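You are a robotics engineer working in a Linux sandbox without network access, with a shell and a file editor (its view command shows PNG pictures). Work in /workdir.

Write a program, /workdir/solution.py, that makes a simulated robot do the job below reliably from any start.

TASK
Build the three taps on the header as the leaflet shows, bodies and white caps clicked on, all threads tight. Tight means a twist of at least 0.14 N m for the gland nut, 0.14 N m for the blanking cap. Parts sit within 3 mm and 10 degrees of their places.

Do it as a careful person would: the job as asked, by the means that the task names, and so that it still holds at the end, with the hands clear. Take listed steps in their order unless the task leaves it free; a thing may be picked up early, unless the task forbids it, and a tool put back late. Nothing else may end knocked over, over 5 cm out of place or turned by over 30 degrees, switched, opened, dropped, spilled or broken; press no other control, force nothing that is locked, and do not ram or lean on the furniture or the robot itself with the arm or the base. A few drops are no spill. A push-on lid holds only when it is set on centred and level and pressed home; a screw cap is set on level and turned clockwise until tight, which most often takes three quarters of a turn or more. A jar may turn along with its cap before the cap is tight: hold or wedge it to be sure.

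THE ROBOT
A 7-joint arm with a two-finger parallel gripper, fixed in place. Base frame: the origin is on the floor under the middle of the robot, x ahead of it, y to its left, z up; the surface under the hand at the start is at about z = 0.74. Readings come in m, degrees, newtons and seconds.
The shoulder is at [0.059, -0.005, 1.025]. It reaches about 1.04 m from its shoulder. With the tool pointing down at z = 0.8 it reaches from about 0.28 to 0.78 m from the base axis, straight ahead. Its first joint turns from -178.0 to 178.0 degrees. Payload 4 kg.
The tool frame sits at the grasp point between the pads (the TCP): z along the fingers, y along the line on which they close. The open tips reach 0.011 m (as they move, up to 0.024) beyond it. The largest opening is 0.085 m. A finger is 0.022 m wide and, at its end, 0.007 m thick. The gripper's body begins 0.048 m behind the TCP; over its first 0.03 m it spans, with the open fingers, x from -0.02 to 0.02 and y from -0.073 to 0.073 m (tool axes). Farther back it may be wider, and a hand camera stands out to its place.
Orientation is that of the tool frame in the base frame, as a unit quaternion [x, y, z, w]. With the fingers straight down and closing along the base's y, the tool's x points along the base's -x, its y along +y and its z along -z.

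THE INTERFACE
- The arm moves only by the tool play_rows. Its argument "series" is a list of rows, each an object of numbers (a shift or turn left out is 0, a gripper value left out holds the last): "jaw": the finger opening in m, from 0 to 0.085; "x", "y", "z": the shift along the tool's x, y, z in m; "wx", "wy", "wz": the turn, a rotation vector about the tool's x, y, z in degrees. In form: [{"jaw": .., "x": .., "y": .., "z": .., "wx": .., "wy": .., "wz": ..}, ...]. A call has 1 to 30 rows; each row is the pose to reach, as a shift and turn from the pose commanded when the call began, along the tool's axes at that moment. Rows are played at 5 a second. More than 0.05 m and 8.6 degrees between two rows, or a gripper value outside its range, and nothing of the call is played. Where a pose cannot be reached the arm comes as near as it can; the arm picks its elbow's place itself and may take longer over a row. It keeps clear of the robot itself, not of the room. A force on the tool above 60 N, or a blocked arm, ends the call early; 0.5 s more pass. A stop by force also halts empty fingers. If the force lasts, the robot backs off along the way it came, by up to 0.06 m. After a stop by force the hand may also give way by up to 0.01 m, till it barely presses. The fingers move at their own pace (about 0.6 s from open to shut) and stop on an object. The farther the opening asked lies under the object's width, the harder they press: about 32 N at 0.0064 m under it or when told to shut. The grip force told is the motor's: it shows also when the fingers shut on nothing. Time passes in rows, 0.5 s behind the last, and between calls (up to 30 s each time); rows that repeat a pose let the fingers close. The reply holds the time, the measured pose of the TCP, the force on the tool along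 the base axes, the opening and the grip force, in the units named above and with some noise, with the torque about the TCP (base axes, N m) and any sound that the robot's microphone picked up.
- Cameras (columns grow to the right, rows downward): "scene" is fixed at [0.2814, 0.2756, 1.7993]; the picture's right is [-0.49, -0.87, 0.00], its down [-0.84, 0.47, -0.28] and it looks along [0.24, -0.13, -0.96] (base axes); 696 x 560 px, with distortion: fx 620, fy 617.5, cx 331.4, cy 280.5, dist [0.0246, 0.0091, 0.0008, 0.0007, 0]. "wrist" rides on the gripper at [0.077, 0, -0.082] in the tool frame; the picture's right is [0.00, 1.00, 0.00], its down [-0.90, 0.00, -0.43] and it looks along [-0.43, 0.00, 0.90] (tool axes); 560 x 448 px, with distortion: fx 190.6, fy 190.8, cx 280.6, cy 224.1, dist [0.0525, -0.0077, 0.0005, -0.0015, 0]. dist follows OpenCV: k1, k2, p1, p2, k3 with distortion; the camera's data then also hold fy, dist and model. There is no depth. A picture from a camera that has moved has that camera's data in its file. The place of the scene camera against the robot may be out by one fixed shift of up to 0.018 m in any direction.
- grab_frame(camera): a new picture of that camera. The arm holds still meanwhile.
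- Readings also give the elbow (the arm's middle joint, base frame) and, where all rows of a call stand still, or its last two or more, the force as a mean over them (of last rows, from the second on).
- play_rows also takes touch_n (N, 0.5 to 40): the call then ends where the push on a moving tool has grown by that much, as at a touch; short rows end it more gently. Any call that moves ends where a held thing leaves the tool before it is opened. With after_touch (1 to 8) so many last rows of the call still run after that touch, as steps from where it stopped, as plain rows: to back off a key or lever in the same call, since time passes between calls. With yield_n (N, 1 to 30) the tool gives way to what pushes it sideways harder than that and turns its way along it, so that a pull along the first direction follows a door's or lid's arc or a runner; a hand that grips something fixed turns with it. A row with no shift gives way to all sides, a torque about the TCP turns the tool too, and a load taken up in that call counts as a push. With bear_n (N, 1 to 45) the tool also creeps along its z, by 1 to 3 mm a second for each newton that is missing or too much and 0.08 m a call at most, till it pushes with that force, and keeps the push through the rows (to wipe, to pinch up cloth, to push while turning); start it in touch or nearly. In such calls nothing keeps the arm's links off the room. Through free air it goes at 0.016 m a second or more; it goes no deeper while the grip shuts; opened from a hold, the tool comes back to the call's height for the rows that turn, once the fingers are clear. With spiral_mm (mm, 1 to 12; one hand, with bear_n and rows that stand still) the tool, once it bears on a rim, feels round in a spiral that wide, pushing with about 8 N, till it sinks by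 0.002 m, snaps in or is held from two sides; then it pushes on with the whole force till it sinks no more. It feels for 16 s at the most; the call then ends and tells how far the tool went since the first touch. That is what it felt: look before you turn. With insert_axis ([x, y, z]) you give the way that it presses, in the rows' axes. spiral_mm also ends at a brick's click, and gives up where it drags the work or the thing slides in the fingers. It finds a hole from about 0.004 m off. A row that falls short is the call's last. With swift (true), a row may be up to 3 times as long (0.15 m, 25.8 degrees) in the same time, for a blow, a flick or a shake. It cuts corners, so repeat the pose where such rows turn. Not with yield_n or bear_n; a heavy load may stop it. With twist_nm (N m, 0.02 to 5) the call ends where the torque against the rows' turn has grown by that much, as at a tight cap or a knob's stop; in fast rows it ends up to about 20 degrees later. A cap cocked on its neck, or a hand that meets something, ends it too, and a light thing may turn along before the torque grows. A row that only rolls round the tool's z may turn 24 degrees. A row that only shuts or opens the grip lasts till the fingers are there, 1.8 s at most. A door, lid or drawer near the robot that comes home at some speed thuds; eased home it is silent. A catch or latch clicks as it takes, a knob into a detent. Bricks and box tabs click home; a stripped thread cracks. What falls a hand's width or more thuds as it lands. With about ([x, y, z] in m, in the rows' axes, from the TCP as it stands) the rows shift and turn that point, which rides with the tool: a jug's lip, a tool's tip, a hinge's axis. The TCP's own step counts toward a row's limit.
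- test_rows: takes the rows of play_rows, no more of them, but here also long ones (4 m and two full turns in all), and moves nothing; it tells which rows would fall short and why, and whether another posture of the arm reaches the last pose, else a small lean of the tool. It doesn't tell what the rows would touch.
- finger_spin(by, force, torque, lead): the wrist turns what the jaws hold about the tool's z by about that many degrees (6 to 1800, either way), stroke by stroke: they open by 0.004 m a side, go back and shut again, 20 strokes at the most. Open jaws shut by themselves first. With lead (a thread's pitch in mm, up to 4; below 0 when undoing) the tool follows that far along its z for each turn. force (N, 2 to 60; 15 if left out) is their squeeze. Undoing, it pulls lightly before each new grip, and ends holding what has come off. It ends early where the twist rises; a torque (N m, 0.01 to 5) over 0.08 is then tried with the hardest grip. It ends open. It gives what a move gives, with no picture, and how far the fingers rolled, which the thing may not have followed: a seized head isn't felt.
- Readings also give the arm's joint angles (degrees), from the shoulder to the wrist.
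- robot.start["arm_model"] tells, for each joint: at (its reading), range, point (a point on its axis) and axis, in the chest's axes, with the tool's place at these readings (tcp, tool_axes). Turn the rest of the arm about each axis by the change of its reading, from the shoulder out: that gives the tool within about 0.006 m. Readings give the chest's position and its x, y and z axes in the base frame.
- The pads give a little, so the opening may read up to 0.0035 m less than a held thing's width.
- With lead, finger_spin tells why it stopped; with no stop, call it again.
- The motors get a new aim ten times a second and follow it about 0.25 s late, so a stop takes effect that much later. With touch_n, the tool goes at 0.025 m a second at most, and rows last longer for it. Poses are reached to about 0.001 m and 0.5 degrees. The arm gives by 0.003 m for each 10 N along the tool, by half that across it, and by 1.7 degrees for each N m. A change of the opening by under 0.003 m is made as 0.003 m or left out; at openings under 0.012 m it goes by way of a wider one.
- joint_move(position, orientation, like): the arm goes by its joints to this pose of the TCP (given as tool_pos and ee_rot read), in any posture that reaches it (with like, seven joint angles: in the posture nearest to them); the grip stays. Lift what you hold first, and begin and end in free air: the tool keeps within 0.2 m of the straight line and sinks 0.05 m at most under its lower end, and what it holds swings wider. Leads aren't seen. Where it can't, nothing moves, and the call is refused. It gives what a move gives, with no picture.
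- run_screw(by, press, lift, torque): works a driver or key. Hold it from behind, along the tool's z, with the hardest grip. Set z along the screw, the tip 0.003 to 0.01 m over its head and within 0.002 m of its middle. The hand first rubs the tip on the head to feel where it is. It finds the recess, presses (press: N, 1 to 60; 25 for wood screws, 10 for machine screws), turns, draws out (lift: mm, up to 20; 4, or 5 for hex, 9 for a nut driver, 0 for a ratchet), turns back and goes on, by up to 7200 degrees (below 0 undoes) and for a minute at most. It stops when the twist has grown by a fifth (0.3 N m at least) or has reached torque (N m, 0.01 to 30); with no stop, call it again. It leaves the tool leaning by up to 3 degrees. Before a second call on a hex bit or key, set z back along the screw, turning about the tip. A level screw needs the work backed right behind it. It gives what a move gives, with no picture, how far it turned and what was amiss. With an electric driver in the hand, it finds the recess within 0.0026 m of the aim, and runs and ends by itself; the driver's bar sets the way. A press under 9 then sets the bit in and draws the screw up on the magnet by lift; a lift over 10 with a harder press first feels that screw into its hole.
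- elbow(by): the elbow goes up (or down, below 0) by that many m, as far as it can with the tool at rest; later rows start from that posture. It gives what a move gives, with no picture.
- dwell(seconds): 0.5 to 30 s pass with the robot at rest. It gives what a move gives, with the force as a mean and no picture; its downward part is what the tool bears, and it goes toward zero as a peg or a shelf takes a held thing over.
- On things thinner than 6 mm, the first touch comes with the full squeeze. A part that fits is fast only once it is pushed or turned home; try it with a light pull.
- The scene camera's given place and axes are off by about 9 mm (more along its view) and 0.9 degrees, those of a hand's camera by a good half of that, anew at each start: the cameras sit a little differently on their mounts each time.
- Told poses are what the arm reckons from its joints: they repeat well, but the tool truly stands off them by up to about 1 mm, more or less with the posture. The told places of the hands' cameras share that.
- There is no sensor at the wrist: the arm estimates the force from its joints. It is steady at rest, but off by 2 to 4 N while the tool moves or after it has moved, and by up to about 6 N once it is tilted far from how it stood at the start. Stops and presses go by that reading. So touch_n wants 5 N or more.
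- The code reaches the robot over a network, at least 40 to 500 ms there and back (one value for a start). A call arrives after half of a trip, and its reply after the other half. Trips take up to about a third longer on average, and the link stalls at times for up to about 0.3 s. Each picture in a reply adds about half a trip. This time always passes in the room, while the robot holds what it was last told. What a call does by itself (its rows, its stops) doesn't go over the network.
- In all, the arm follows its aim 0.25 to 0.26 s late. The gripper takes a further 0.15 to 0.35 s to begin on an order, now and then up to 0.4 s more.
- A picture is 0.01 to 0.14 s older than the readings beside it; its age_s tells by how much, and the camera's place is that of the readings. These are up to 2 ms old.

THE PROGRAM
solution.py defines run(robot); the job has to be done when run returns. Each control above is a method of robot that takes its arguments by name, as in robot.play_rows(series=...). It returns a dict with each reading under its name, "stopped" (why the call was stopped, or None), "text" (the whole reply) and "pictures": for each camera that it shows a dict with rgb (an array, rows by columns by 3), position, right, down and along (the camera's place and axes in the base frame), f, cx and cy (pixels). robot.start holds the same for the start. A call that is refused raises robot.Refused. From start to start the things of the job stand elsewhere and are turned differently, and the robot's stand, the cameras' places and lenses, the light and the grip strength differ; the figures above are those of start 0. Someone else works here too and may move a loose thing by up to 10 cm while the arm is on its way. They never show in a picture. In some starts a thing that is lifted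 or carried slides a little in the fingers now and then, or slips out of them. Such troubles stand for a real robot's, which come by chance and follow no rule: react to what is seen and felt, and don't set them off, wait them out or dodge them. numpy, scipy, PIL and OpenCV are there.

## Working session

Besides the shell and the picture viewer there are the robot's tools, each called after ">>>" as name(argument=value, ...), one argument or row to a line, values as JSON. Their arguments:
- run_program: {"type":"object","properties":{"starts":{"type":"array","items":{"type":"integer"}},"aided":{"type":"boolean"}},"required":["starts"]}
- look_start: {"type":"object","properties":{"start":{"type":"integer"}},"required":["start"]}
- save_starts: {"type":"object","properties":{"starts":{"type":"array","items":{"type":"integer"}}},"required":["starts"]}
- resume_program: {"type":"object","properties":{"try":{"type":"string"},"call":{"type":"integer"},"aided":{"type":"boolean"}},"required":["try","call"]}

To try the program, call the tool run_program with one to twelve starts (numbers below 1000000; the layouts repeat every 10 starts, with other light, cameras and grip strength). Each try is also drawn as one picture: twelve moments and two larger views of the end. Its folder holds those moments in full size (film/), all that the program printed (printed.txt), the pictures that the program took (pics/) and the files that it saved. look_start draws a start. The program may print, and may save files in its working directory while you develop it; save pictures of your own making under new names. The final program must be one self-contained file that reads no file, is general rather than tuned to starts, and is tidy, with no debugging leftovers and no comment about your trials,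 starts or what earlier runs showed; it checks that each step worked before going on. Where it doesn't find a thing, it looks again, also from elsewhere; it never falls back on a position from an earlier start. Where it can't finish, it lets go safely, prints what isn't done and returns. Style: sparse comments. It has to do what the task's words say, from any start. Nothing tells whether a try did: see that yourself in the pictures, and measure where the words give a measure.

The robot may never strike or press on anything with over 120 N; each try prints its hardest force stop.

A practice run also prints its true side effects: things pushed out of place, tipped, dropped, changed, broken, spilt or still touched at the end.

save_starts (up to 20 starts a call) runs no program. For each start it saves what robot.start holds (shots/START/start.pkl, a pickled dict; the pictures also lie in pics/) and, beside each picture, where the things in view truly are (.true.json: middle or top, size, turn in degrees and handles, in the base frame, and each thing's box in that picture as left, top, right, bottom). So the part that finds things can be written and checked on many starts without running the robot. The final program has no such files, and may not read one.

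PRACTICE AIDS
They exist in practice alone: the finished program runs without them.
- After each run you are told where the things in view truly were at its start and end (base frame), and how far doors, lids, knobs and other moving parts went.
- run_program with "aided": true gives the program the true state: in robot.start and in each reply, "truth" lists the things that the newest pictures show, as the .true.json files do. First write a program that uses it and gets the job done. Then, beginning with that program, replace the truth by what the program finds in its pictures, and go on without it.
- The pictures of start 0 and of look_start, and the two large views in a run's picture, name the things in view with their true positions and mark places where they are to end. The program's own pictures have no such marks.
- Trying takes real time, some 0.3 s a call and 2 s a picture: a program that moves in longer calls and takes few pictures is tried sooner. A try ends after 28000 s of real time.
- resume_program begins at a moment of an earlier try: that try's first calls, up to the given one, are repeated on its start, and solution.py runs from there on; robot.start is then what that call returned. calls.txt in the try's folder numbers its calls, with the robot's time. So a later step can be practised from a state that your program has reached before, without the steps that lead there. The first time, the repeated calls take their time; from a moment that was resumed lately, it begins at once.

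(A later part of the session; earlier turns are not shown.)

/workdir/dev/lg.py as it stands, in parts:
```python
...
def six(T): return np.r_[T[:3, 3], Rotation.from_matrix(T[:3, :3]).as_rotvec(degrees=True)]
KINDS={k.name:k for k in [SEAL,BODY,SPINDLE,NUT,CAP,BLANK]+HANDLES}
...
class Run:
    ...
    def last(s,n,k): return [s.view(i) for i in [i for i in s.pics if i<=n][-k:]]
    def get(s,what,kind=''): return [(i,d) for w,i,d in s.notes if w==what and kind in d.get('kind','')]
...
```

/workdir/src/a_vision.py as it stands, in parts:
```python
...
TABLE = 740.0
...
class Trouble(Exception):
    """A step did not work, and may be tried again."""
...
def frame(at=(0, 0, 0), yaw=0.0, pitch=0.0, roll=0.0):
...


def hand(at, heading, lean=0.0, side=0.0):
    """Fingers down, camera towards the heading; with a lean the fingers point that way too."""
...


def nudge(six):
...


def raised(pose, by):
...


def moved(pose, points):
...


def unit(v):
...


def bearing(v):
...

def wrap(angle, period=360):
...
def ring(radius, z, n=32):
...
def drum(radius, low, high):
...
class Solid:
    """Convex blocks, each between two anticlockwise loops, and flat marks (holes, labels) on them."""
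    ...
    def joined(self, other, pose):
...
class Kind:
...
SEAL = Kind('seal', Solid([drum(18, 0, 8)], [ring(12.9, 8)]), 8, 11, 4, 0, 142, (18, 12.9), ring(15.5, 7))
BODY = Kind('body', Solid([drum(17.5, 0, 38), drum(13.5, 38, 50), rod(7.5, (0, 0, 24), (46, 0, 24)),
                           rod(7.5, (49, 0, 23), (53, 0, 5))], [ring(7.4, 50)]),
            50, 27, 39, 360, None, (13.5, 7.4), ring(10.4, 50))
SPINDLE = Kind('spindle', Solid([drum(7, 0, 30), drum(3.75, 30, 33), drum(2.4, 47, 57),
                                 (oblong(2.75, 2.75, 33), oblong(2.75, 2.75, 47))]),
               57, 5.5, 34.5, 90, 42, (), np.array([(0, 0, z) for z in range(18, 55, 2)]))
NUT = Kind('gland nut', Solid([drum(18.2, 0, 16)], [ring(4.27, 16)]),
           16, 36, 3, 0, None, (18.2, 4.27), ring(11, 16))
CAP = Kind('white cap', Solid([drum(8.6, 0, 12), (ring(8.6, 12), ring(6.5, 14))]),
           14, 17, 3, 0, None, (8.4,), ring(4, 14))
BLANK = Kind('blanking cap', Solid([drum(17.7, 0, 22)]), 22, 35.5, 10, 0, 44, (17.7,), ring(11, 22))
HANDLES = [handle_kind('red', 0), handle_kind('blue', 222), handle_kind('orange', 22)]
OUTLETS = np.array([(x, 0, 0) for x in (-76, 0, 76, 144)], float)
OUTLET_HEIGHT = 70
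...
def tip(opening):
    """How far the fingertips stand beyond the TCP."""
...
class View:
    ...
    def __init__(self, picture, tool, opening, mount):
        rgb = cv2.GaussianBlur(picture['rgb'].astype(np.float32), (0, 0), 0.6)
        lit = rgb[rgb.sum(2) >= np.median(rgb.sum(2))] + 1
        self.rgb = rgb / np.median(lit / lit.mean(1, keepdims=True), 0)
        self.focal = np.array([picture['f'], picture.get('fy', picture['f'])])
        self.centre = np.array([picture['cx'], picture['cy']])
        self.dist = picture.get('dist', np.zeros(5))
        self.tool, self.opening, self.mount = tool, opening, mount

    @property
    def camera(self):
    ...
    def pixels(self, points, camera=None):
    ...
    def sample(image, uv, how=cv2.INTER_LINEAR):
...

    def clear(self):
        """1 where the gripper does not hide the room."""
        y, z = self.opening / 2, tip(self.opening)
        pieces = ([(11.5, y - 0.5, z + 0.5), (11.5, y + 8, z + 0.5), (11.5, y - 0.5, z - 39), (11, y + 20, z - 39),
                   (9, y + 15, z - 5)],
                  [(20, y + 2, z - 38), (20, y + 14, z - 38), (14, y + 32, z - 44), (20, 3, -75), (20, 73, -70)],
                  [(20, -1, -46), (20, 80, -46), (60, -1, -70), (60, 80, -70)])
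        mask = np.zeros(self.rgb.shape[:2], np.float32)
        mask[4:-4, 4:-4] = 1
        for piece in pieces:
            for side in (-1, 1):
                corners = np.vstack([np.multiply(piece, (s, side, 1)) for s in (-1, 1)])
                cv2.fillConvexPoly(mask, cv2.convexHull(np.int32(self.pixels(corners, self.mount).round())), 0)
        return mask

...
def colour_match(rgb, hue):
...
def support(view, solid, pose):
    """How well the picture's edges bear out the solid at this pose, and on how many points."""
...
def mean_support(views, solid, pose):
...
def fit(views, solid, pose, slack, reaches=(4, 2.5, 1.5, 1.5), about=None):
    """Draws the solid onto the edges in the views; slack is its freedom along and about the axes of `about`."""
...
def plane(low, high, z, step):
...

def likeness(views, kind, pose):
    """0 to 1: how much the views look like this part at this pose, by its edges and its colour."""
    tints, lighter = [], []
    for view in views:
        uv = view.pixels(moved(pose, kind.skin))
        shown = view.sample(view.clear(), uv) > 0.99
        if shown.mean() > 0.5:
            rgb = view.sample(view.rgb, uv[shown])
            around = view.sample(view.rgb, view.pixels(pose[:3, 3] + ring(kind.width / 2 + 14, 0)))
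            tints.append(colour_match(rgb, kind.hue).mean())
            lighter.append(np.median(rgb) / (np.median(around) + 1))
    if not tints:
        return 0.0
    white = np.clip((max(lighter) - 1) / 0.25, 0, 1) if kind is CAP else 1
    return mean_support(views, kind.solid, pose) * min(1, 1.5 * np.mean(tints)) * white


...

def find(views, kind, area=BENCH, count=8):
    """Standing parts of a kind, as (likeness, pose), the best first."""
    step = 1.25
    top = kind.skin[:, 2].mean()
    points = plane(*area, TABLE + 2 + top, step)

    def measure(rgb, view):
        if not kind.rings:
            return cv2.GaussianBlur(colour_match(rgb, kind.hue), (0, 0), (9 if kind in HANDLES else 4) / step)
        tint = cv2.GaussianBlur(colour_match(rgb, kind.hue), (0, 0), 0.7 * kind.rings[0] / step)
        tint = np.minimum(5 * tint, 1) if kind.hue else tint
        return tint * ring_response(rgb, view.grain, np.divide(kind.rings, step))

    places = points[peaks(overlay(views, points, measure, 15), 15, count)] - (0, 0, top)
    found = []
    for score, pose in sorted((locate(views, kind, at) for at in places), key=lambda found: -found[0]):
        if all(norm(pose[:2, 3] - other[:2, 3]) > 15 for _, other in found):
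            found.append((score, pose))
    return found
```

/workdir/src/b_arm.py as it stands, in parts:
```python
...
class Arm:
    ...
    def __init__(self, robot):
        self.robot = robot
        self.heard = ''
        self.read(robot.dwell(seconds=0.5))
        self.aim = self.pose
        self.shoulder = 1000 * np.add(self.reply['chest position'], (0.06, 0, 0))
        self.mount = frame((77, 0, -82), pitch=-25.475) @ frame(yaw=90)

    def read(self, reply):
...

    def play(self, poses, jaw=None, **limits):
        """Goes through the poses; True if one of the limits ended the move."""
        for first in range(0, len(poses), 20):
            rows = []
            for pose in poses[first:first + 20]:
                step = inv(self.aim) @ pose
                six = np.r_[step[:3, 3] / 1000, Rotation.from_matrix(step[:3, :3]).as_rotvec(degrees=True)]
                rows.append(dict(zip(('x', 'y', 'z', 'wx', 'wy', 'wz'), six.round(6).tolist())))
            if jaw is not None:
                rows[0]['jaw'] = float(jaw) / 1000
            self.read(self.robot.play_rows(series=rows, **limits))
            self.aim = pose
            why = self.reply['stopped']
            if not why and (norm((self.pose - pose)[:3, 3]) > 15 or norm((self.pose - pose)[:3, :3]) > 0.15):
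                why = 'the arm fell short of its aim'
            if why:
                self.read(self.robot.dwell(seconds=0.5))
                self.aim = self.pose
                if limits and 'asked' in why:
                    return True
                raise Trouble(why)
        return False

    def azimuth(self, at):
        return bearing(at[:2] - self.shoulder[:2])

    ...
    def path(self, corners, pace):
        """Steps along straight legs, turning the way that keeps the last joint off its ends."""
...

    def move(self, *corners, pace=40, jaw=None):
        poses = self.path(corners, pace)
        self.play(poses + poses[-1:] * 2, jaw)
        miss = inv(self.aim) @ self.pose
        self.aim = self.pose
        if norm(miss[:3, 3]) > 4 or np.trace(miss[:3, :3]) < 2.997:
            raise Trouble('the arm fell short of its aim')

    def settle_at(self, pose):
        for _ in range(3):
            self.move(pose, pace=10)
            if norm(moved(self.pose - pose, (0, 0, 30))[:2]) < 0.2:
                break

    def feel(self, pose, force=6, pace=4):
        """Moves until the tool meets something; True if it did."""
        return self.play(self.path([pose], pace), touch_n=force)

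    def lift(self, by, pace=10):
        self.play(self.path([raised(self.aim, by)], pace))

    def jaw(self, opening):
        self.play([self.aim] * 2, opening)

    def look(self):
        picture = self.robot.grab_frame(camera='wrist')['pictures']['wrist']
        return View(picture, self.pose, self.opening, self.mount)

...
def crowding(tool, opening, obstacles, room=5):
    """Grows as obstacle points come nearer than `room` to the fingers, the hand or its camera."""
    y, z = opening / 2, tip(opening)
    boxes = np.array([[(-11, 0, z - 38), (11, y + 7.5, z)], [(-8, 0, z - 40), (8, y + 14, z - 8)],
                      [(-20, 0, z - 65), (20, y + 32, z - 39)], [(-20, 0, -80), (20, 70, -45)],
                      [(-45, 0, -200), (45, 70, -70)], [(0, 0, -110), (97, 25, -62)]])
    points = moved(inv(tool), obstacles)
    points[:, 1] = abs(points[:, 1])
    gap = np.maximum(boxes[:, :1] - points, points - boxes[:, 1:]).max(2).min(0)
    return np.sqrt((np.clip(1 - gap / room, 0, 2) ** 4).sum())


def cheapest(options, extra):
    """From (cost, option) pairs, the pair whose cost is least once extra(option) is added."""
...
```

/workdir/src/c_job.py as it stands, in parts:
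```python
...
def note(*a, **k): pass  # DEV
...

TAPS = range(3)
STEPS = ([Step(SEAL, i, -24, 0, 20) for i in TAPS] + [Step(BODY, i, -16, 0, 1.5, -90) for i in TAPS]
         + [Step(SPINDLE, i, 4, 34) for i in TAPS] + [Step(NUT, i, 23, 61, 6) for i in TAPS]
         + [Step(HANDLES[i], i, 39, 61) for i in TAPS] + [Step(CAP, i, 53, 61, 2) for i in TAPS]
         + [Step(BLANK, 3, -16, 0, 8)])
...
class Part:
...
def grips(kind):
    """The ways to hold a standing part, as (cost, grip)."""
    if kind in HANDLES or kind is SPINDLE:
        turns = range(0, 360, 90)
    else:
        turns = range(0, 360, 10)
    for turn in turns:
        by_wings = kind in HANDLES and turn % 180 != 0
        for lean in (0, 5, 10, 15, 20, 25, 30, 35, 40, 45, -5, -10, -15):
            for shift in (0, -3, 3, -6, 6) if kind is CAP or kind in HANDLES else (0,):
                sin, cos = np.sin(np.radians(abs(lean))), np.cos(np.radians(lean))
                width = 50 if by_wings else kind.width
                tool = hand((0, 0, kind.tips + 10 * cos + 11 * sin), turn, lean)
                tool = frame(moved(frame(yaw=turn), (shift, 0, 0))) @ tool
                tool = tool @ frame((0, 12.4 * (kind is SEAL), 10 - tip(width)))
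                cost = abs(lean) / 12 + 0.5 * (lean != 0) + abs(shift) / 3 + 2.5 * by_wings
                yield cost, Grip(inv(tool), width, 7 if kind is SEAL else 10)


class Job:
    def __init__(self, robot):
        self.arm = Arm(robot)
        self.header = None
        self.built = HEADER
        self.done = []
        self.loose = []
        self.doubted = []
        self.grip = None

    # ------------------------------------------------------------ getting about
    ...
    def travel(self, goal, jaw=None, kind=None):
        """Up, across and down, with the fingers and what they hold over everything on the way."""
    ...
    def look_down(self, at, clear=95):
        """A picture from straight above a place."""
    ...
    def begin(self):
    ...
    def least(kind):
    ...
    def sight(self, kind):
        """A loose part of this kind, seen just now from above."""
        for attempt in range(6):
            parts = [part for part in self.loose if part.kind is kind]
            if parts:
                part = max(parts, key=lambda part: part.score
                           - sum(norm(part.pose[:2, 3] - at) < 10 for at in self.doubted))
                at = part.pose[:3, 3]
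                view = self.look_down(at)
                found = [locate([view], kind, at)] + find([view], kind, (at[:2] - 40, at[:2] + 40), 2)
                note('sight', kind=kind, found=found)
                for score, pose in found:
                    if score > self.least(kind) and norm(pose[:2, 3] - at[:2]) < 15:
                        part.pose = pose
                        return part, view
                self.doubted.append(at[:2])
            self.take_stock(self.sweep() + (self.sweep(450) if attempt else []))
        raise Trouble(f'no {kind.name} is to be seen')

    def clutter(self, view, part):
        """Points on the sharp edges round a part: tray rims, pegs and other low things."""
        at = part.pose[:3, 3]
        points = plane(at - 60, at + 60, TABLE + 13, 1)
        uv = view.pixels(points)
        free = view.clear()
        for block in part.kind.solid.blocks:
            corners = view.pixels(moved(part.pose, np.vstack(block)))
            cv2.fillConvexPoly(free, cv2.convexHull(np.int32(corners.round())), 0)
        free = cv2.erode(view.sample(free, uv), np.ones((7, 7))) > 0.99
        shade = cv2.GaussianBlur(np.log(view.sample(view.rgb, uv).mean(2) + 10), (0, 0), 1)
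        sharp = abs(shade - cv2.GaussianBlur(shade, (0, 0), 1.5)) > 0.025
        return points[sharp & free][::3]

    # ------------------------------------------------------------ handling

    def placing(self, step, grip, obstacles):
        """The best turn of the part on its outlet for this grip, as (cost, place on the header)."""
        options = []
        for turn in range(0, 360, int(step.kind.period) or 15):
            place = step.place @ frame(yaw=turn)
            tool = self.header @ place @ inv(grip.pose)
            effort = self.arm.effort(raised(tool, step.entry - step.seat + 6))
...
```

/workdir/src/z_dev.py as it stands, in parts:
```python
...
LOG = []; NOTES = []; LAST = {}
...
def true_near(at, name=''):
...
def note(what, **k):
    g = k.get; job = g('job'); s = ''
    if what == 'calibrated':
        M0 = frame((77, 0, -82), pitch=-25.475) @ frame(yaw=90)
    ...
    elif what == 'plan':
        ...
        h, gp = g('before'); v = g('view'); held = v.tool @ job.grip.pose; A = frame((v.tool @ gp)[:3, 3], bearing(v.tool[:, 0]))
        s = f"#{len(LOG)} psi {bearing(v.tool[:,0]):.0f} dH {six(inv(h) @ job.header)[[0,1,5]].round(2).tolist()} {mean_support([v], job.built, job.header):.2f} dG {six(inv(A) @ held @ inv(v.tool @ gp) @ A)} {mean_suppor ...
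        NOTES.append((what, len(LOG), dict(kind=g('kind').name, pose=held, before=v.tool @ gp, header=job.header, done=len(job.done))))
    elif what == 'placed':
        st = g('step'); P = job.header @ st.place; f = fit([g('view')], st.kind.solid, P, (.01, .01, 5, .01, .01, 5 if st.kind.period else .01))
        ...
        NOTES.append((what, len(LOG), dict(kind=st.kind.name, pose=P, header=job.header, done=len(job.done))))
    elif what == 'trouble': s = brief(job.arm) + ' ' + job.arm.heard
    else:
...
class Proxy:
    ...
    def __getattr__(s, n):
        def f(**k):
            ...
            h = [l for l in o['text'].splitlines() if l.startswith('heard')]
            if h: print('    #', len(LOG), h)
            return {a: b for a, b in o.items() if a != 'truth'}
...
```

View /workdir/v/a.png

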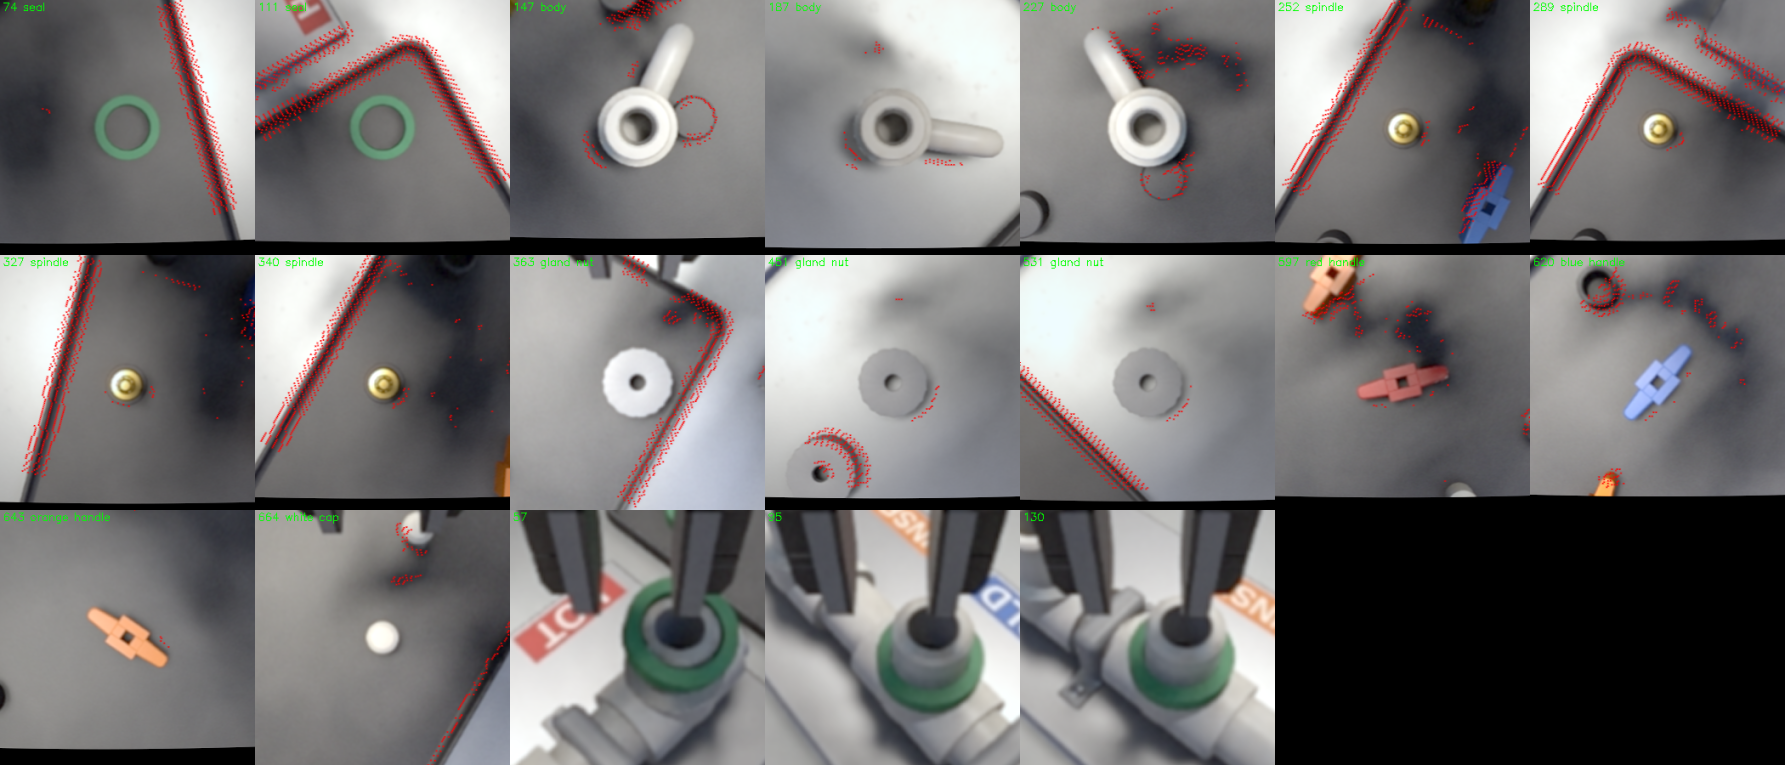

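```bash
cd /workdir/src
python - <<'EOF'
s=open('a_vision.py').read()
s=s.replace("""    def clear(self):
        \"\"\"1 where the gripper does not hide the room.\"\"\"
""","""    def clear(self):
        \"\"\"1 where the gripper does not hide the room.\"\"\"
        if not np.array_equal(self.masked_for, self.mount):
            self.mask, self.masked_for = self.draw_mask(), self.mount.copy()
        return self.mask

    def draw_mask(self):
""").replace("""self.tool, self.opening, self.mount = tool, opening, mount
""","""self.tool, self.opening, self.mount = tool, opening, mount
        self.mask = self.masked_for = None
""")
s=s.replace("""NUT = Kind('gland nut'""","""SOCKETED = Solid([drum(11, 0, 10), drum(7, 8, 30), *SPINDLE.solid.blocks[1:3], drum(3.3, 33, 47)])
NUT = Kind('gland nut'""")
a=s.index("def likeness"); b=s.index("def find(views")
s=s[:a]+'''def likeness(views, kind, pose, solid=None):
    """0 to 1: how much the views look like this part at this pose, by its edges and its colour."""
    tints, lighter = [], []
    for view in views:
        uv = view.pixels(moved(pose, kind.skin))
        shown = view.sample(view.clear(), uv) > 0.99
        if shown.mean() > 0.5:
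            rgb = view.sample(view.rgb, uv[shown])
            around = view.sample(view.rgb, view.pixels(pose[:3, 3] + ring(kind.width / 2 + 14, 0)))
            tints.append(colour_match(rgb, kind.hue).mean())
            lighter.append(np.median(rgb) / (np.median(around) + 1))
    if not tints:
        return 0.0
    white = np.clip((max(lighter) - 1) / 0.25, 0, 1) if kind is CAP else 1
    return mean_support(views, solid or standing(kind), pose) * min(1, 1.5 * np.mean(tints)) * white


def standing(kind):
    return SOCKETED if kind is SPINDLE else kind.solid


def best_turn(views, solid, pose, turns):
    return max((pose @ frame(yaw=turn) for turn in turns), key=lambda turned: mean_support(views, solid, turned))


def locate(views, kind, at):
    """The likeness and pose of a part that stands within a few mm of this place."""
    solid = standing(kind)
    views = sorted(views, key=lambda view: norm(view.camera[:3, 3] - at))
    views = [view for view in views if support(view, solid, frame(at))[1]][:3]
    if not views:
        return 0.0, frame(at)
    pose, slack = frame(at), (5, 5, 2, 0.01, 0.01)
    if kind in HANDLES:
        starts = [fit(views, solid, frame(at, yaw), (*slack, 20)) for yaw in range(0, 180, 15)]
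        pose = max(starts, key=lambda start: mean_support(views, solid, start))
    if kind is BODY:
        pose = fit(views, solid, pose, (*slack, 0.01))
        if mean_support(views, solid, pose) > 0.15:
            pose = best_turn(views, solid, pose, range(0, 360, 3))
    pose = fit(views, solid, pose, (*slack, 5 if kind.period > 90 else 0.01))
    return likeness(views, kind, pose), pose


'''+s[b:]
open('a_vision.py','w').write(s)

s=open('b_arm.py').read()
a=s.index("    def play("); b=s.index("    def azimuth")
s=s[:a]+'''    def play(self, poses, jaws=(), **limits):
        """Goes through the poses, setting the jaws at (index, opening); True if a limit ended the move."""
        for first in range(0, len(poses), 30):
            rows, turn = [], np.zeros(3)
            for index, pose in enumerate(poses[first:first + 30], first):
                step = inv(self.aim) @ pose
                short = Rotation.from_matrix(step[:3, :3]).as_rotvec(degrees=True)
                turn = short if norm(short - turn) < 180 else short - 360 * unit(short)
                values = np.r_[step[:3, 3] / 1000, turn, [opening / 1000 for at, opening in jaws if at == index]]
                rows.append(dict(zip(('x', 'y', 'z', 'wx', 'wy', 'wz', 'jaw'), values.round(6).tolist())))
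            self.read(self.robot.play_rows(series=rows, **limits))
            self.aim = pose
            why = self.reply['stopped']
            if not why and (norm((self.pose - pose)[:3, 3]) > 20 or norm((self.pose - pose)[:3, :3]) > 0.15):
                why = 'the arm fell short of its aim'
            if why:
                self.aim, self.unsure = self.pose, True
                if limits and 'asked' in why:
                    return True
                raise Trouble(why)
        return False

'''+s[b:]
s=s.replace("self.aim = self.pose\n        self.shoulder","self.aim, self.unsure = self.pose, False\n        self.shoulder")
a=s.index("    def move("); b=s.index("    def look")
s=s[:a]+'''    def move(self, *corners, pace=40, jaw=None):
        """Moves through free air and comes to rest, where the readings correct the reckoned aim."""
        for _ in range(3):
            poses = self.path(corners, pace)
            self.play(poses + poses[-1:] * 2, [] if jaw is None else [(0, jaw)])
            miss = inv(self.aim) @ self.pose
            miss = np.r_[miss[:3, 3], Rotation.from_matrix(miss[:3, :3]).as_rotvec(degrees=True)]
            there = norm(miss) < 2
            self.aim = self.aim @ nudge(miss * (1 if self.unsure or not there else 0.35))
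            self.unsure, corners = False, corners[-1:]
            if there:
                return
        raise Trouble('the arm fell short of its aim')

    def feel(self, pose, force=6, pace=4):
        """Moves until the tool meets something; True if it did."""
        return self.play(self.path([pose], pace), touch_n=force)

    def lift(self, by, pace=8):
        self.move(raised(self.aim, by), pace=pace)

    def jaw(self, opening):
        self.play([self.aim] * 2, [(0, opening)])

'''+s[b:]
s=s.replace("np.clip(1 - gap / room, 0, 2) ** 4","np.clip(1 - gap / room, 0, 1.1) ** 4")
open('b_arm.py','w').write(s)

s=open('c_job.py').read()
s=s.replace("""                cost = abs(lean) / 12 + 0.5 * (lean != 0) + abs(shift) / 3 + 2.5 * by_wings
""","""                cost = abs(lean) / 12 + 0.5 * (lean != 0) + abs(shift) / 3 + 2.5 * by_wings
""")
s=s.replace("""                found = [locate([view], kind, at)] + find([view], kind, (at[:2] - 40, at[:2] + 40), 2)
                note('sight', kind=kind, found=found)
                for score, pose in found:
""","""                found = [locate([view], kind, at)] + find([view], kind, (at[:2] - 40, at[:2] + 40), 2)
                note('sight', kind=kind, found=found)
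                for score, pose in sorted(found, key=lambda one: -one[0]):
""")
a=s.index("    def clutter("); b=s.index("    # ------------------------------------------------------------ handling")
s=s[:a]+s[b:]
s=s.replace('''class Job:
''','''def clutter(view, at, half, but=None):
    """Points on the sharp edges round a place: tray rims, pegs and other low things."""
    points = plane(at - half, at + half, TABLE + 13, 1)
    uv = view.pixels(points)
    free = view.clear().copy()
    for block in standing(but.kind).blocks if but else []:
        corners = view.pixels(moved(but.pose, np.vstack(block)))
        cv2.fillConvexPoly(free, cv2.convexHull(np.int32(corners.round())), 0)
    free = cv2.erode(view.sample(free, uv), np.ones((7, 7))) > 0.99
    shade = cv2.GaussianBlur(np.log(view.sample(view.rgb, uv).mean(2) + 10), (0, 0), 1)
    sharp = abs(shade - cv2.GaussianBlur(shade, (0, 0), 1.5)) * free
    labels = cv2.connectedComponents(np.uint8(sharp > 0.025))[1]
    large = np.bincount(labels.ravel(), sharp.ravel()) > 1.5
    return points[large[labels] & (labels > 0)][::5]


class Job:
''')
a=s.index("    # ------------------------------------------------------------ handling")
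s=s[:a]+'''    def measure_header(self):
        """Finds the header anew, in case it has been shifted."""
        views = [self.look_down(moved(self.header, at), 170) for at in ((-40, -25, 0), (110, -25, 0))]
        header = fit(views, self.built, self.header, (5, 5, 0.01, 0.01, 0.01, 3), (5, 3, 2, 1.5, 1.5))
        if mean_support(views, self.built, header) < 0.3:
            raise Trouble('the header is not where it was')
        note('header', job=self, header=header, views=views)
        self.header = header

    # ------------------------------------------------------------ handling

    def placing(self, step, grip, obstacles):
        """The best turn of the part on its outlet for this grip, as (cost, place on the header)."""
        options = []
        for turn in range(0, 360, int(step.kind.period) or 15):
            place = step.place @ frame(yaw=turn)
            tool = self.header @ place @ inv(grip.pose)
            effort = self.arm.effort(raised(tool, step.entry - step.seat + 6))
            options.append((effort + abs(wrap(bearing(tool[:, 0]) - self.heading(step))) / 300, place))
        return cheapest(options, lambda place: 4 * crowding(self.header @ place @ inv(grip.pose), grip.wide, obstacles))

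    def heading(self, step):
        """The way along the header that the camera best faces."""
        along = bearing(self.header[:, 0])
        roll = wrap(along - self.arm.azimuth(moved(self.header, OUTLETS[step.outlet])))
        return along + 180 * (abs(roll) > 125)

    def over(self, step, tips, opening):
        """The hand upright over an outlet, its fingertips that far above the foot of the seated part."""
        at = moved(self.header, OUTLETS[step.outlet] + (0, 0, step.seat + tips + tip(opening)))
        return hand(at, self.heading(step))

    def neighbours(self, step):
        axis = moved(self.header, OUTLETS[step.outlet])
        points = self.obstacles(axis)
        return points[norm(points[:, :2] - axis[:2], axis=1) > 27]

    def plan_grip(self, step, part, view):
        arm = self.arm
        obstacles = self.obstacles(part.pose[:, 3], part)
        edges = clutter(view, part.pose[:3, 3], 60, part)
        neighbours = self.neighbours(step)
        options = []
        for cost, grip in grips(part.kind):
            tool = part.pose @ inv(grip.pose)
            cost += 3 * sum(norm((tool - bad)[:3, 3]) < 4 and tool[:3, 1] @ bad[:3, 1] > 0.95 for bad in self.missed)
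            options.append((cost + arm.effort(raised(tool, 25)) + abs(arm.roll(tool) - arm.roll(arm.aim)) / 400, grip))

        def extra(grip):
            tool = part.pose @ inv(grip.pose)
            return (4 * crowding(tool, grip.wide, obstacles) + crowding(tool, grip.wide, edges, 3)
                    + min(self.placing(step, grip, neighbours)[0], REGRIP))

        cost, grip = cheapest(options, extra)
        if grip is None:
            raise Trouble('out of reach')
        note('plan', cost=cost, grip=grip, part=part, obstacles=edges)
        return grip

    def pick(self, step):
        arm, kind = self.arm, step.kind
        part, above = self.sight(kind)
        views = [above]
        grip = self.plan_grip(step, part, above)
        tool = part.pose @ inv(grip.pose)
        low = raised(tool, kind.height - kind.tips + 8)
        high = raised(low, max(TABLE + 85 - low[2, 3], 5))
        if norm((low @ arm.mount - above.camera)[:2, 3]) < 50:
            self.travel(frame(np.r_[-70 * unit(tool[:2, 0]), 10]) @ high)
            views.append(arm.look())
        self.travel(high, jaw=grip.wide)
        if arm.feel(low, pace=5):
            raise Trouble('something is in the way of the hand')
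        arm.move(low)
        views.append(arm.look())
        part.pose = fit(views, standing(kind), part.pose, (5, 5, 3, 0.01, 0.01, 5 if kind.period > 90 else 0.01))
        score = likeness(views[-1:], kind, part.pose)
        note('pick', part=part, score=score, views=views)
        if score < 0.6 * self.least(kind):
            raise Trouble(f'the {kind.name} is no longer there')
        tool = part.pose @ inv(grip.pose)
        arm.move(raised(tool, kind.height - kind.tips + 4))
        self.missed.append(tool)
        if arm.feel(tool, pace=3) and arm.pose[2, 3] > tool[2, 3] + 2:
            raise Trouble('something is in the way of the fingers')
        arm.jaw(max(grip.width - 7, 0))
        if kind is SPINDLE and 1 < arm.opening - grip.width < 3:
            arm.jaw(grip.wide)
            arm.move(frame(part.pose[:3, 3], -40 * np.sign(arm.roll(tool))) @ frame(-part.pose[:3, 3]) @ tool)
            arm.jaw(0)
        note('gripped', arm=arm)
        if abs(arm.opening - grip.width) > (1 if kind is SPINDLE else 2.5):
            raise Trouble(f'the fingers missed the {kind.name}')
        self.missed.pop()
        self.grip = grip
        self.loose.remove(part)
        arm.lift(20, pace=5)

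    def holding(self):
        return self.grip is not None and self.arm.opening > self.grip.width - 3.5

    def set_down(self, kind):
        """Stands the held part on a free patch of the bench, within easy reach."""
        arm, grip = self.arm, self.grip
        near = np.array([470, np.clip(arm.aim[1, 3], -300, 300), TABLE])
        self.travel(hand(near + (-90, 0, 220), 0, 10), kind=kind)
        view = arm.look()
        things = np.vstack([self.obstacles(near), clutter(view, near, 260)])
        spots = plane(near - (70, 160, 0), near + (100, 161, 0), TABLE, 15).reshape(-1, 3)
        seen = view.sample(view.clear(), view.pixels(spots[:, None] + ring(45, 0))).min(1) > 0
        room = norm(spots[:, None, :2] - things[:, :2], axis=2).min(1, initial=80) * seen
        spot = spots[np.argmax(room - norm(spots - near, axis=1) / 20)]
        obstacles = self.obstacles(spot)
        tools = [frame(spot, yaw) @ inv(grip.pose) for yaw in range(0, 360, 15)]
        tool = cheapest([(arm.effort(raised(tool, 40)) + abs(arm.roll(tool)) / 300, tool) for tool in tools],
                        lambda tool: 4 * crowding(tool, grip.wide, obstacles))[1]
        self.travel(raised(tool, 35), kind=kind)
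        arm.feel(raised(tool, -6), pace=3)
        self.loose.append(Part(kind, frame(spot, bearing((tool @ grip.pose)[:, 0])), 1))
        note('set down', arm=arm, room=room.max())
        self.release(kind)

    def release(self, kind):
        self.arm.jaw(self.grip.wide if self.grip else kind.width + 10)
        self.grip = None
        self.arm.lift(kind.height - kind.tips + 15)

    def offer(self, step):
        """Brings the held part down on its outlet as far as it goes freely."""
        arm, kind, grip = self.arm, step.kind, self.grip
        cost, place = self.placing(step, grip, self.neighbours(step))
        if cost > REGRIP:
            raise Trouble('it has to be gripped another way')
        clear = step.entry - step.seat
        self.travel(raised(self.header @ place @ inv(grip.pose), clear + 14), kind=kind)
        view = arm.look()
        before = self.header, grip.pose
        header = fit([view], self.built, self.header, (3, 3, 0.01, 0.01, 0.01, 1))
        held = view.tool @ grip.pose
        about = frame(moved(view.tool, (0, 0, 17)), bearing(view.tool[:, 0]))
        held = fit([view], kind.solid, held, (1, 0.3, 0.3, 0.2, 0.5, 2 if kind.period > 90 else 0.01), about=about)
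        grip.pose = inv(view.tool) @ held
        note('hover', job=self, before=before, view=view, kind=kind, header=header)
        home = self.header @ place @ inv(grip.pose)
        for dx, dy in ((0, 0), (0.8, 0), (-0.8, 0), (0, 0.8), (0, -0.8), (1.6, 0), (-1.6, 0)):
            tool = frame(about[:3, :3] @ (dx, dy, 0)) @ home
            arm.move(raised(tool, clear + 3), pace=8)
            arm.feel(raised(tool, step.rest - 5), pace=2.5)
            short = arm.pose[2, 3] - home[2, 3] - step.rest
            note('touch', arm=arm, short=short, tool=tool)
            if short < 2.5:
                return self.release(kind)
            arm.lift(home[2, 3] + clear + 3 - arm.pose[2, 3])
        raise Trouble('it does not go on')

    def inspect(self, step):
        """How far the part on an outlet stands above its seat, and how far it is turned."""
        kind = step.kind
        self.travel(self.over(step, max(step.entry - step.seat, step.rest) + kind.height + 4, 45), jaw=45)
        views = [self.arm.look()]
        home = self.header @ step.place
        poses = [raised(home, gap) for gap in np.arange(-1, step.entry - step.seat + 2, 0.5)]
        pose = max(poses, key=lambda pose: likeness(views, kind, pose, kind.solid))
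        if kind.period > 90:
            pose = best_turn(views, kind.solid, pose, range(-44, 45, 2))
        pose = fit(views, kind.solid, pose, (0.1, 0.1, 2, 0.01, 0.01, 3 if kind.period > 90 else 0.01), (1.5, 1.5))
        score = likeness(views, kind, pose, kind.solid)
        gap, turn = pose[2, 3] - home[2, 3], bearing((inv(home) @ pose)[:, 0])
        note('inspect', job=self, step=step, pose=pose, score=score, gap=gap, turn=turn, view=views[0])
        return (gap, turn) if score > 0.1 else (None, None)

    def press(self, step, opening, start, force):
        """Pushes the part down with the fingertips; how far short of home they stop."""
        arm, top = self.arm, step.kind.height
        home = self.over(step, top, opening)
        arm.move(raised(home, start + 4), jaw=opening)
        arm.feel(raised(home, -1 - 0.4 * force), force, pace=1.5 if start < 10 else 3)
        short = arm.pose[2, 3] - home[2, 3]
        note('click', arm=arm, short=short)
        arm.lift(start + 12)
        return short

    def straighten(self, step, gap, turn):
        kind = step.kind
        tool = self.over(step, gap + kind.tips, kind.width)
        self.arm.move(tool @ frame(yaw=-turn), jaw=kind.width + 10, pace=5)
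        self.arm.jaw(max(kind.width - 7, 0))
        self.arm.play(self.arm.path([tool], 1))
        self.release(kind)

    def screw(self, step):
        arm, kind = self.arm, step.kind
        top = self.over(step, step.rest + kind.tips + 1, kind.width)[:3, 3]
        if kind is NUT:
            start, stroke = hand(top, arm.azimuth(top) + 120), 240
        else:
            start, stroke = hand(top, self.heading(step) + 40), 80
        wide, firm = kind.width + 9, kind.width - 6.5
        arm.move(raised(start, 25), jaw=wide)
        if arm.feel(start):
            raise Trouble('something is in the way of the fingers')
        arm.jaw(firm)
        if abs(arm.opening - kind.width) > 2.5:
            raise Trouble(f'the {kind.name} is not there')
        sunk = 0
        for _ in range(int((step.rest * 180 + 900) / stroke)):
            lead = np.clip(step.rest + 1 - sunk, 0, stroke / 180)
            start, first = arm.aim, bearing(start[:, 0])
            poses = [start @ frame((0, 0, lead * turn / stroke), turn) for turn in range(8, stroke + 1, 8)]
            stiff = arm.play(poses, twist_nm=0.3)
            note('stroke', arm=arm, stiff=stiff)
            if (stiff or not lead) and self.tighten():
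                return self.release(kind)
            sunk += lead
            back = (first - bearing(arm.aim[:, 0]) + 20) % 360 - 20
            poses = [arm.aim @ frame(yaw=-turn) for turn in np.linspace(0, back, int(back / 23) + 2)]
            start = hand(top - (0, 0, sunk), first)
            arm.play(poses + [start] * 4, [(0, wide), (len(poses) + 2, firm)])
        raise Trouble('it does not get tight')

    def tighten(self):
        """Turns on by degrees; True once the thread stands up to well over the twist asked for."""
        arm = self.arm
        for _ in range(5):
            arm.play([arm.aim @ frame(yaw=turn) for turn in (1, 2, 3, 3)])
            note('tighten', arm=arm)
            if arm.reply['moment'][2] > 0.36:
                return True
        return False

    def secure(self, step):
        kind = step.kind
        gap, turn = self.inspect(step)
        if kind is SEAL and (gap is None or gap > 2):
            self.press(step, 27, 24, 7)
            gap, turn = self.inspect(step)
        if gap is None:
            raise Trouble('it is not on its outlet')
        for _ in range(2):
            if abs(turn) > 5:
                self.straighten(step, gap, turn)
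                gap, turn = self.inspect(step)
        if kind in (BODY, CAP):
            for force in (24, 34):
                if 'snap' not in self.arm.heard:
                    self.press(step, 0, 4, force)
            if 'snap' not in self.arm.heard:
                raise Trouble('it does not click')
        if kind in (NUT, BLANK):
            self.screw(step)
        if step.rest and kind is not SEAL:
            gap, turn = self.inspect(step)

    def work(self):
        self.begin()
        for step in STEPS:
            note('step', step=step, arm=self.arm)
            for _ in range(4):
                try:
                    self.pick(step)
                    self.arm.heard = ''
                    self.offer(step)
                    break
                except Trouble as trouble:
                    print(f'{step}: {trouble}')
                    note('trouble', job=self)
                    if self.holding():
                        self.set_down(step.kind)
                    else:
                        self.release(step.kind)
            else:
                raise Trouble('gave up')
            self.secure(step)
            self.done.append(step)
            self.built = self.built.joined(step.kind.solid, step.place)
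            if step.outlet == 2:
                self.measure_header()


def run(robot):
    job = Job(robot)
    try:
        job.work()
    except Trouble as trouble:
        print('Stopped:', trouble)
        job.arm.jaw(min(job.arm.opening + 10, 85))
    job.arm.lift(60)
'''
s=s.replace("        self.doubted = []\n","        self.doubted = []\n        self.missed = []\n").replace("TAPS = range(3)","REGRIP = 4  # the cost of setting a part down to grip it afresh\nTAPS = range(3)")
open('c_job.py','w').write(s)

s=open('z_dev.py').read()
s=s.replace("six(inv(h) @ job.header)[[0,1,5]].round(2).tolist()} {mean_support([v], job.built, job.header):.2f}","six(inv(h) @ g('header'))[[0,1,5]]} {mean_support([v], job.built, g('header')):.2f}")
a=s.index("    elif what == 'placed':"); b=s.index("    elif what == 'trouble'")
s=s[:a]+'''    elif what == 'inspect':
        st = g('step'); s = f"#{len(LOG)} {g('score'):.2f} gap {g('gap'):.1f} turn {g('turn'):.1f} {true_near(g('pose')[:3,3], st.kind.name)}"
        NOTES.append((what, len(LOG), dict(kind=st.kind.name, pose=g('pose'), header=job.header, done=len(job.done))))
    elif what == 'header':
        s = f"#{len(LOG)} {six(g('header'))} d {six(inv(job.header) @ g('header'))[[0,1,5]]} {mean_support(g('views'), job.built, g('header')):.2f}"
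        NOTES.append((what, len(LOG), dict(header=g('header'), done=len(job.done))))
'''+s[b:]
s=s.replace("""            if h: print(""","""            if o.get('stopped') and 'asked' not in o['stopped']: print('    #', len(LOG), 'STOP', o['stopped'])
            if h: print(""")
open('z_dev.py','w').write(s)
EOF
./build; cd ../dev; python - <<'EOF'
from lg import *
r=Run(13)
print({(o['stopped'] or '')[15:] for n,k,o in r.log if 'stopped' in o})
for i,d in r.get('pick','spindle')+r.get('pick','body'):
    vs=r.last(i,2); k=KINDS[d['kind']]; t=time.time(); s,p=locate(vs[:1],k,d['pose'][:3,3]+(1,1,1)); q=fit(vs,standing(k),p,(5,5,3,.01,.01,.01)); print(round(s,2),six(p),six(q),round(likeness(vs[1:],k,q),2),round(time.time()-t,1))
EOF
```

```text
{'', '16: the torque grew by the amount asked; the commanded pose is now the measured one', "5: the force on the tool changed by as much as was asked; the commanded pose now lies on the row's line, as far along as the tool got", "19: the force on the tool changed by as much as was asked; the commanded pose now lies on the row's line, as far along as the tool got", "10: the force on the tool changed by as much as was asked; the commanded pose now lies on the row's line, as far along as the tool got", "7: the force on the tool changed by as much as was asked; the commanded pose now lies on the row's line, as far along as the tool got", "20: the force on the tool changed by as much as was asked; the commanded pose now lies on the row's line, as far along as the tool got", "15: the force on the tool changed by as much as was asked; the commanded pose now lies on the row's line, as far along as the tool got", '17: the torque grew by the amount asked; the commanded pose is now the measured one', "12: the force on the tool changed by as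 much as was asked; the commanded pose now lies on the row's line, as far along as the tool got", "9: the force on the tool changed by as much as was asked; the commanded pose now lies on the row's line, as far along as the tool got"}
0.42 [ 520.1 -309.   744.4   -0.    -0.    -0. ] [ 520.3 -309.   742.7   -0.    -0.     0. ] 0.4 0.1
0.41 [ 520.2 -228.6  741.7   -0.     0.     0. ] [ 519.8 -228.7  742.    -0.     0.    -0. ] 0.35 0.1
0.39 [ 520.2 -388.5  742.    -0.    -0.    -0. ] [ 519.7 -388.8  742.2   -0.    -0.     0. ] 0.41 0.1
0.37 [ 520.3 -388.6  743.1   -0.    -0.    -0. ] [ 519.9 -388.8  741.2   -0.    -0.     0. ] 0.39 0.1
0.64 [ 678.1  321.6  742.5    0.     0.  -145.1] [ 677.8  321.5  743.     0.     0.  -145.1] 0.56 0.2
0.5 [736.9  51.  737.4  -0.    0.  125.8] [736.6  51.1 739.1  -0.    0.  125.8] 0.47 0.2
0.62 [ 620.8  251.3  742.9    0.     0.  -164.7] [ 620.8  251.4  743.2    0.     0.  -164.7] 0.5 0.2
```

```bash
cd /workdir/src
python - <<'EOF'
s=open('a_vision.py').read()
s=s.replace("SOCKETED = Solid([drum(11, 0, 10), drum(7, 8, 30), *SPINDLE.solid.blocks[1:3], drum(3.3, 33, 47)])","SOCKETED = Solid([drum(11, 0, 10), drum(7, 8, 28.7), drum(3.4, 28.7, 45.5), drum(2.4, 45.5, 55.5)])")
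open('a_vision.py','w').write(s)
s=open('c_job.py').read()
s=s.replace("""            raise Trouble(f'the {kind.name} is no longer there')
""","""            raise Trouble(f'the {kind.name} is no longer there')
        for floor in self.header[2, 3] - OUTLET_HEIGHT + np.array([0, TRAY_FLOOR]):
            if abs(part.pose[2, 3] - floor) < 1.6:
                part.pose = fit(views, standing(kind), raised(part.pose, floor - part.pose[2, 3]),
                                (2, 2, 0.01, 0.01, 0.01, 0.01), (1.5,))
""")
s=s.replace("REGRIP = 4","TRAY_FLOOR = 4\nREGRIP = 4")
open('c_job.py','w').write(s)
EOF
./build
```

```text
(no output)
```

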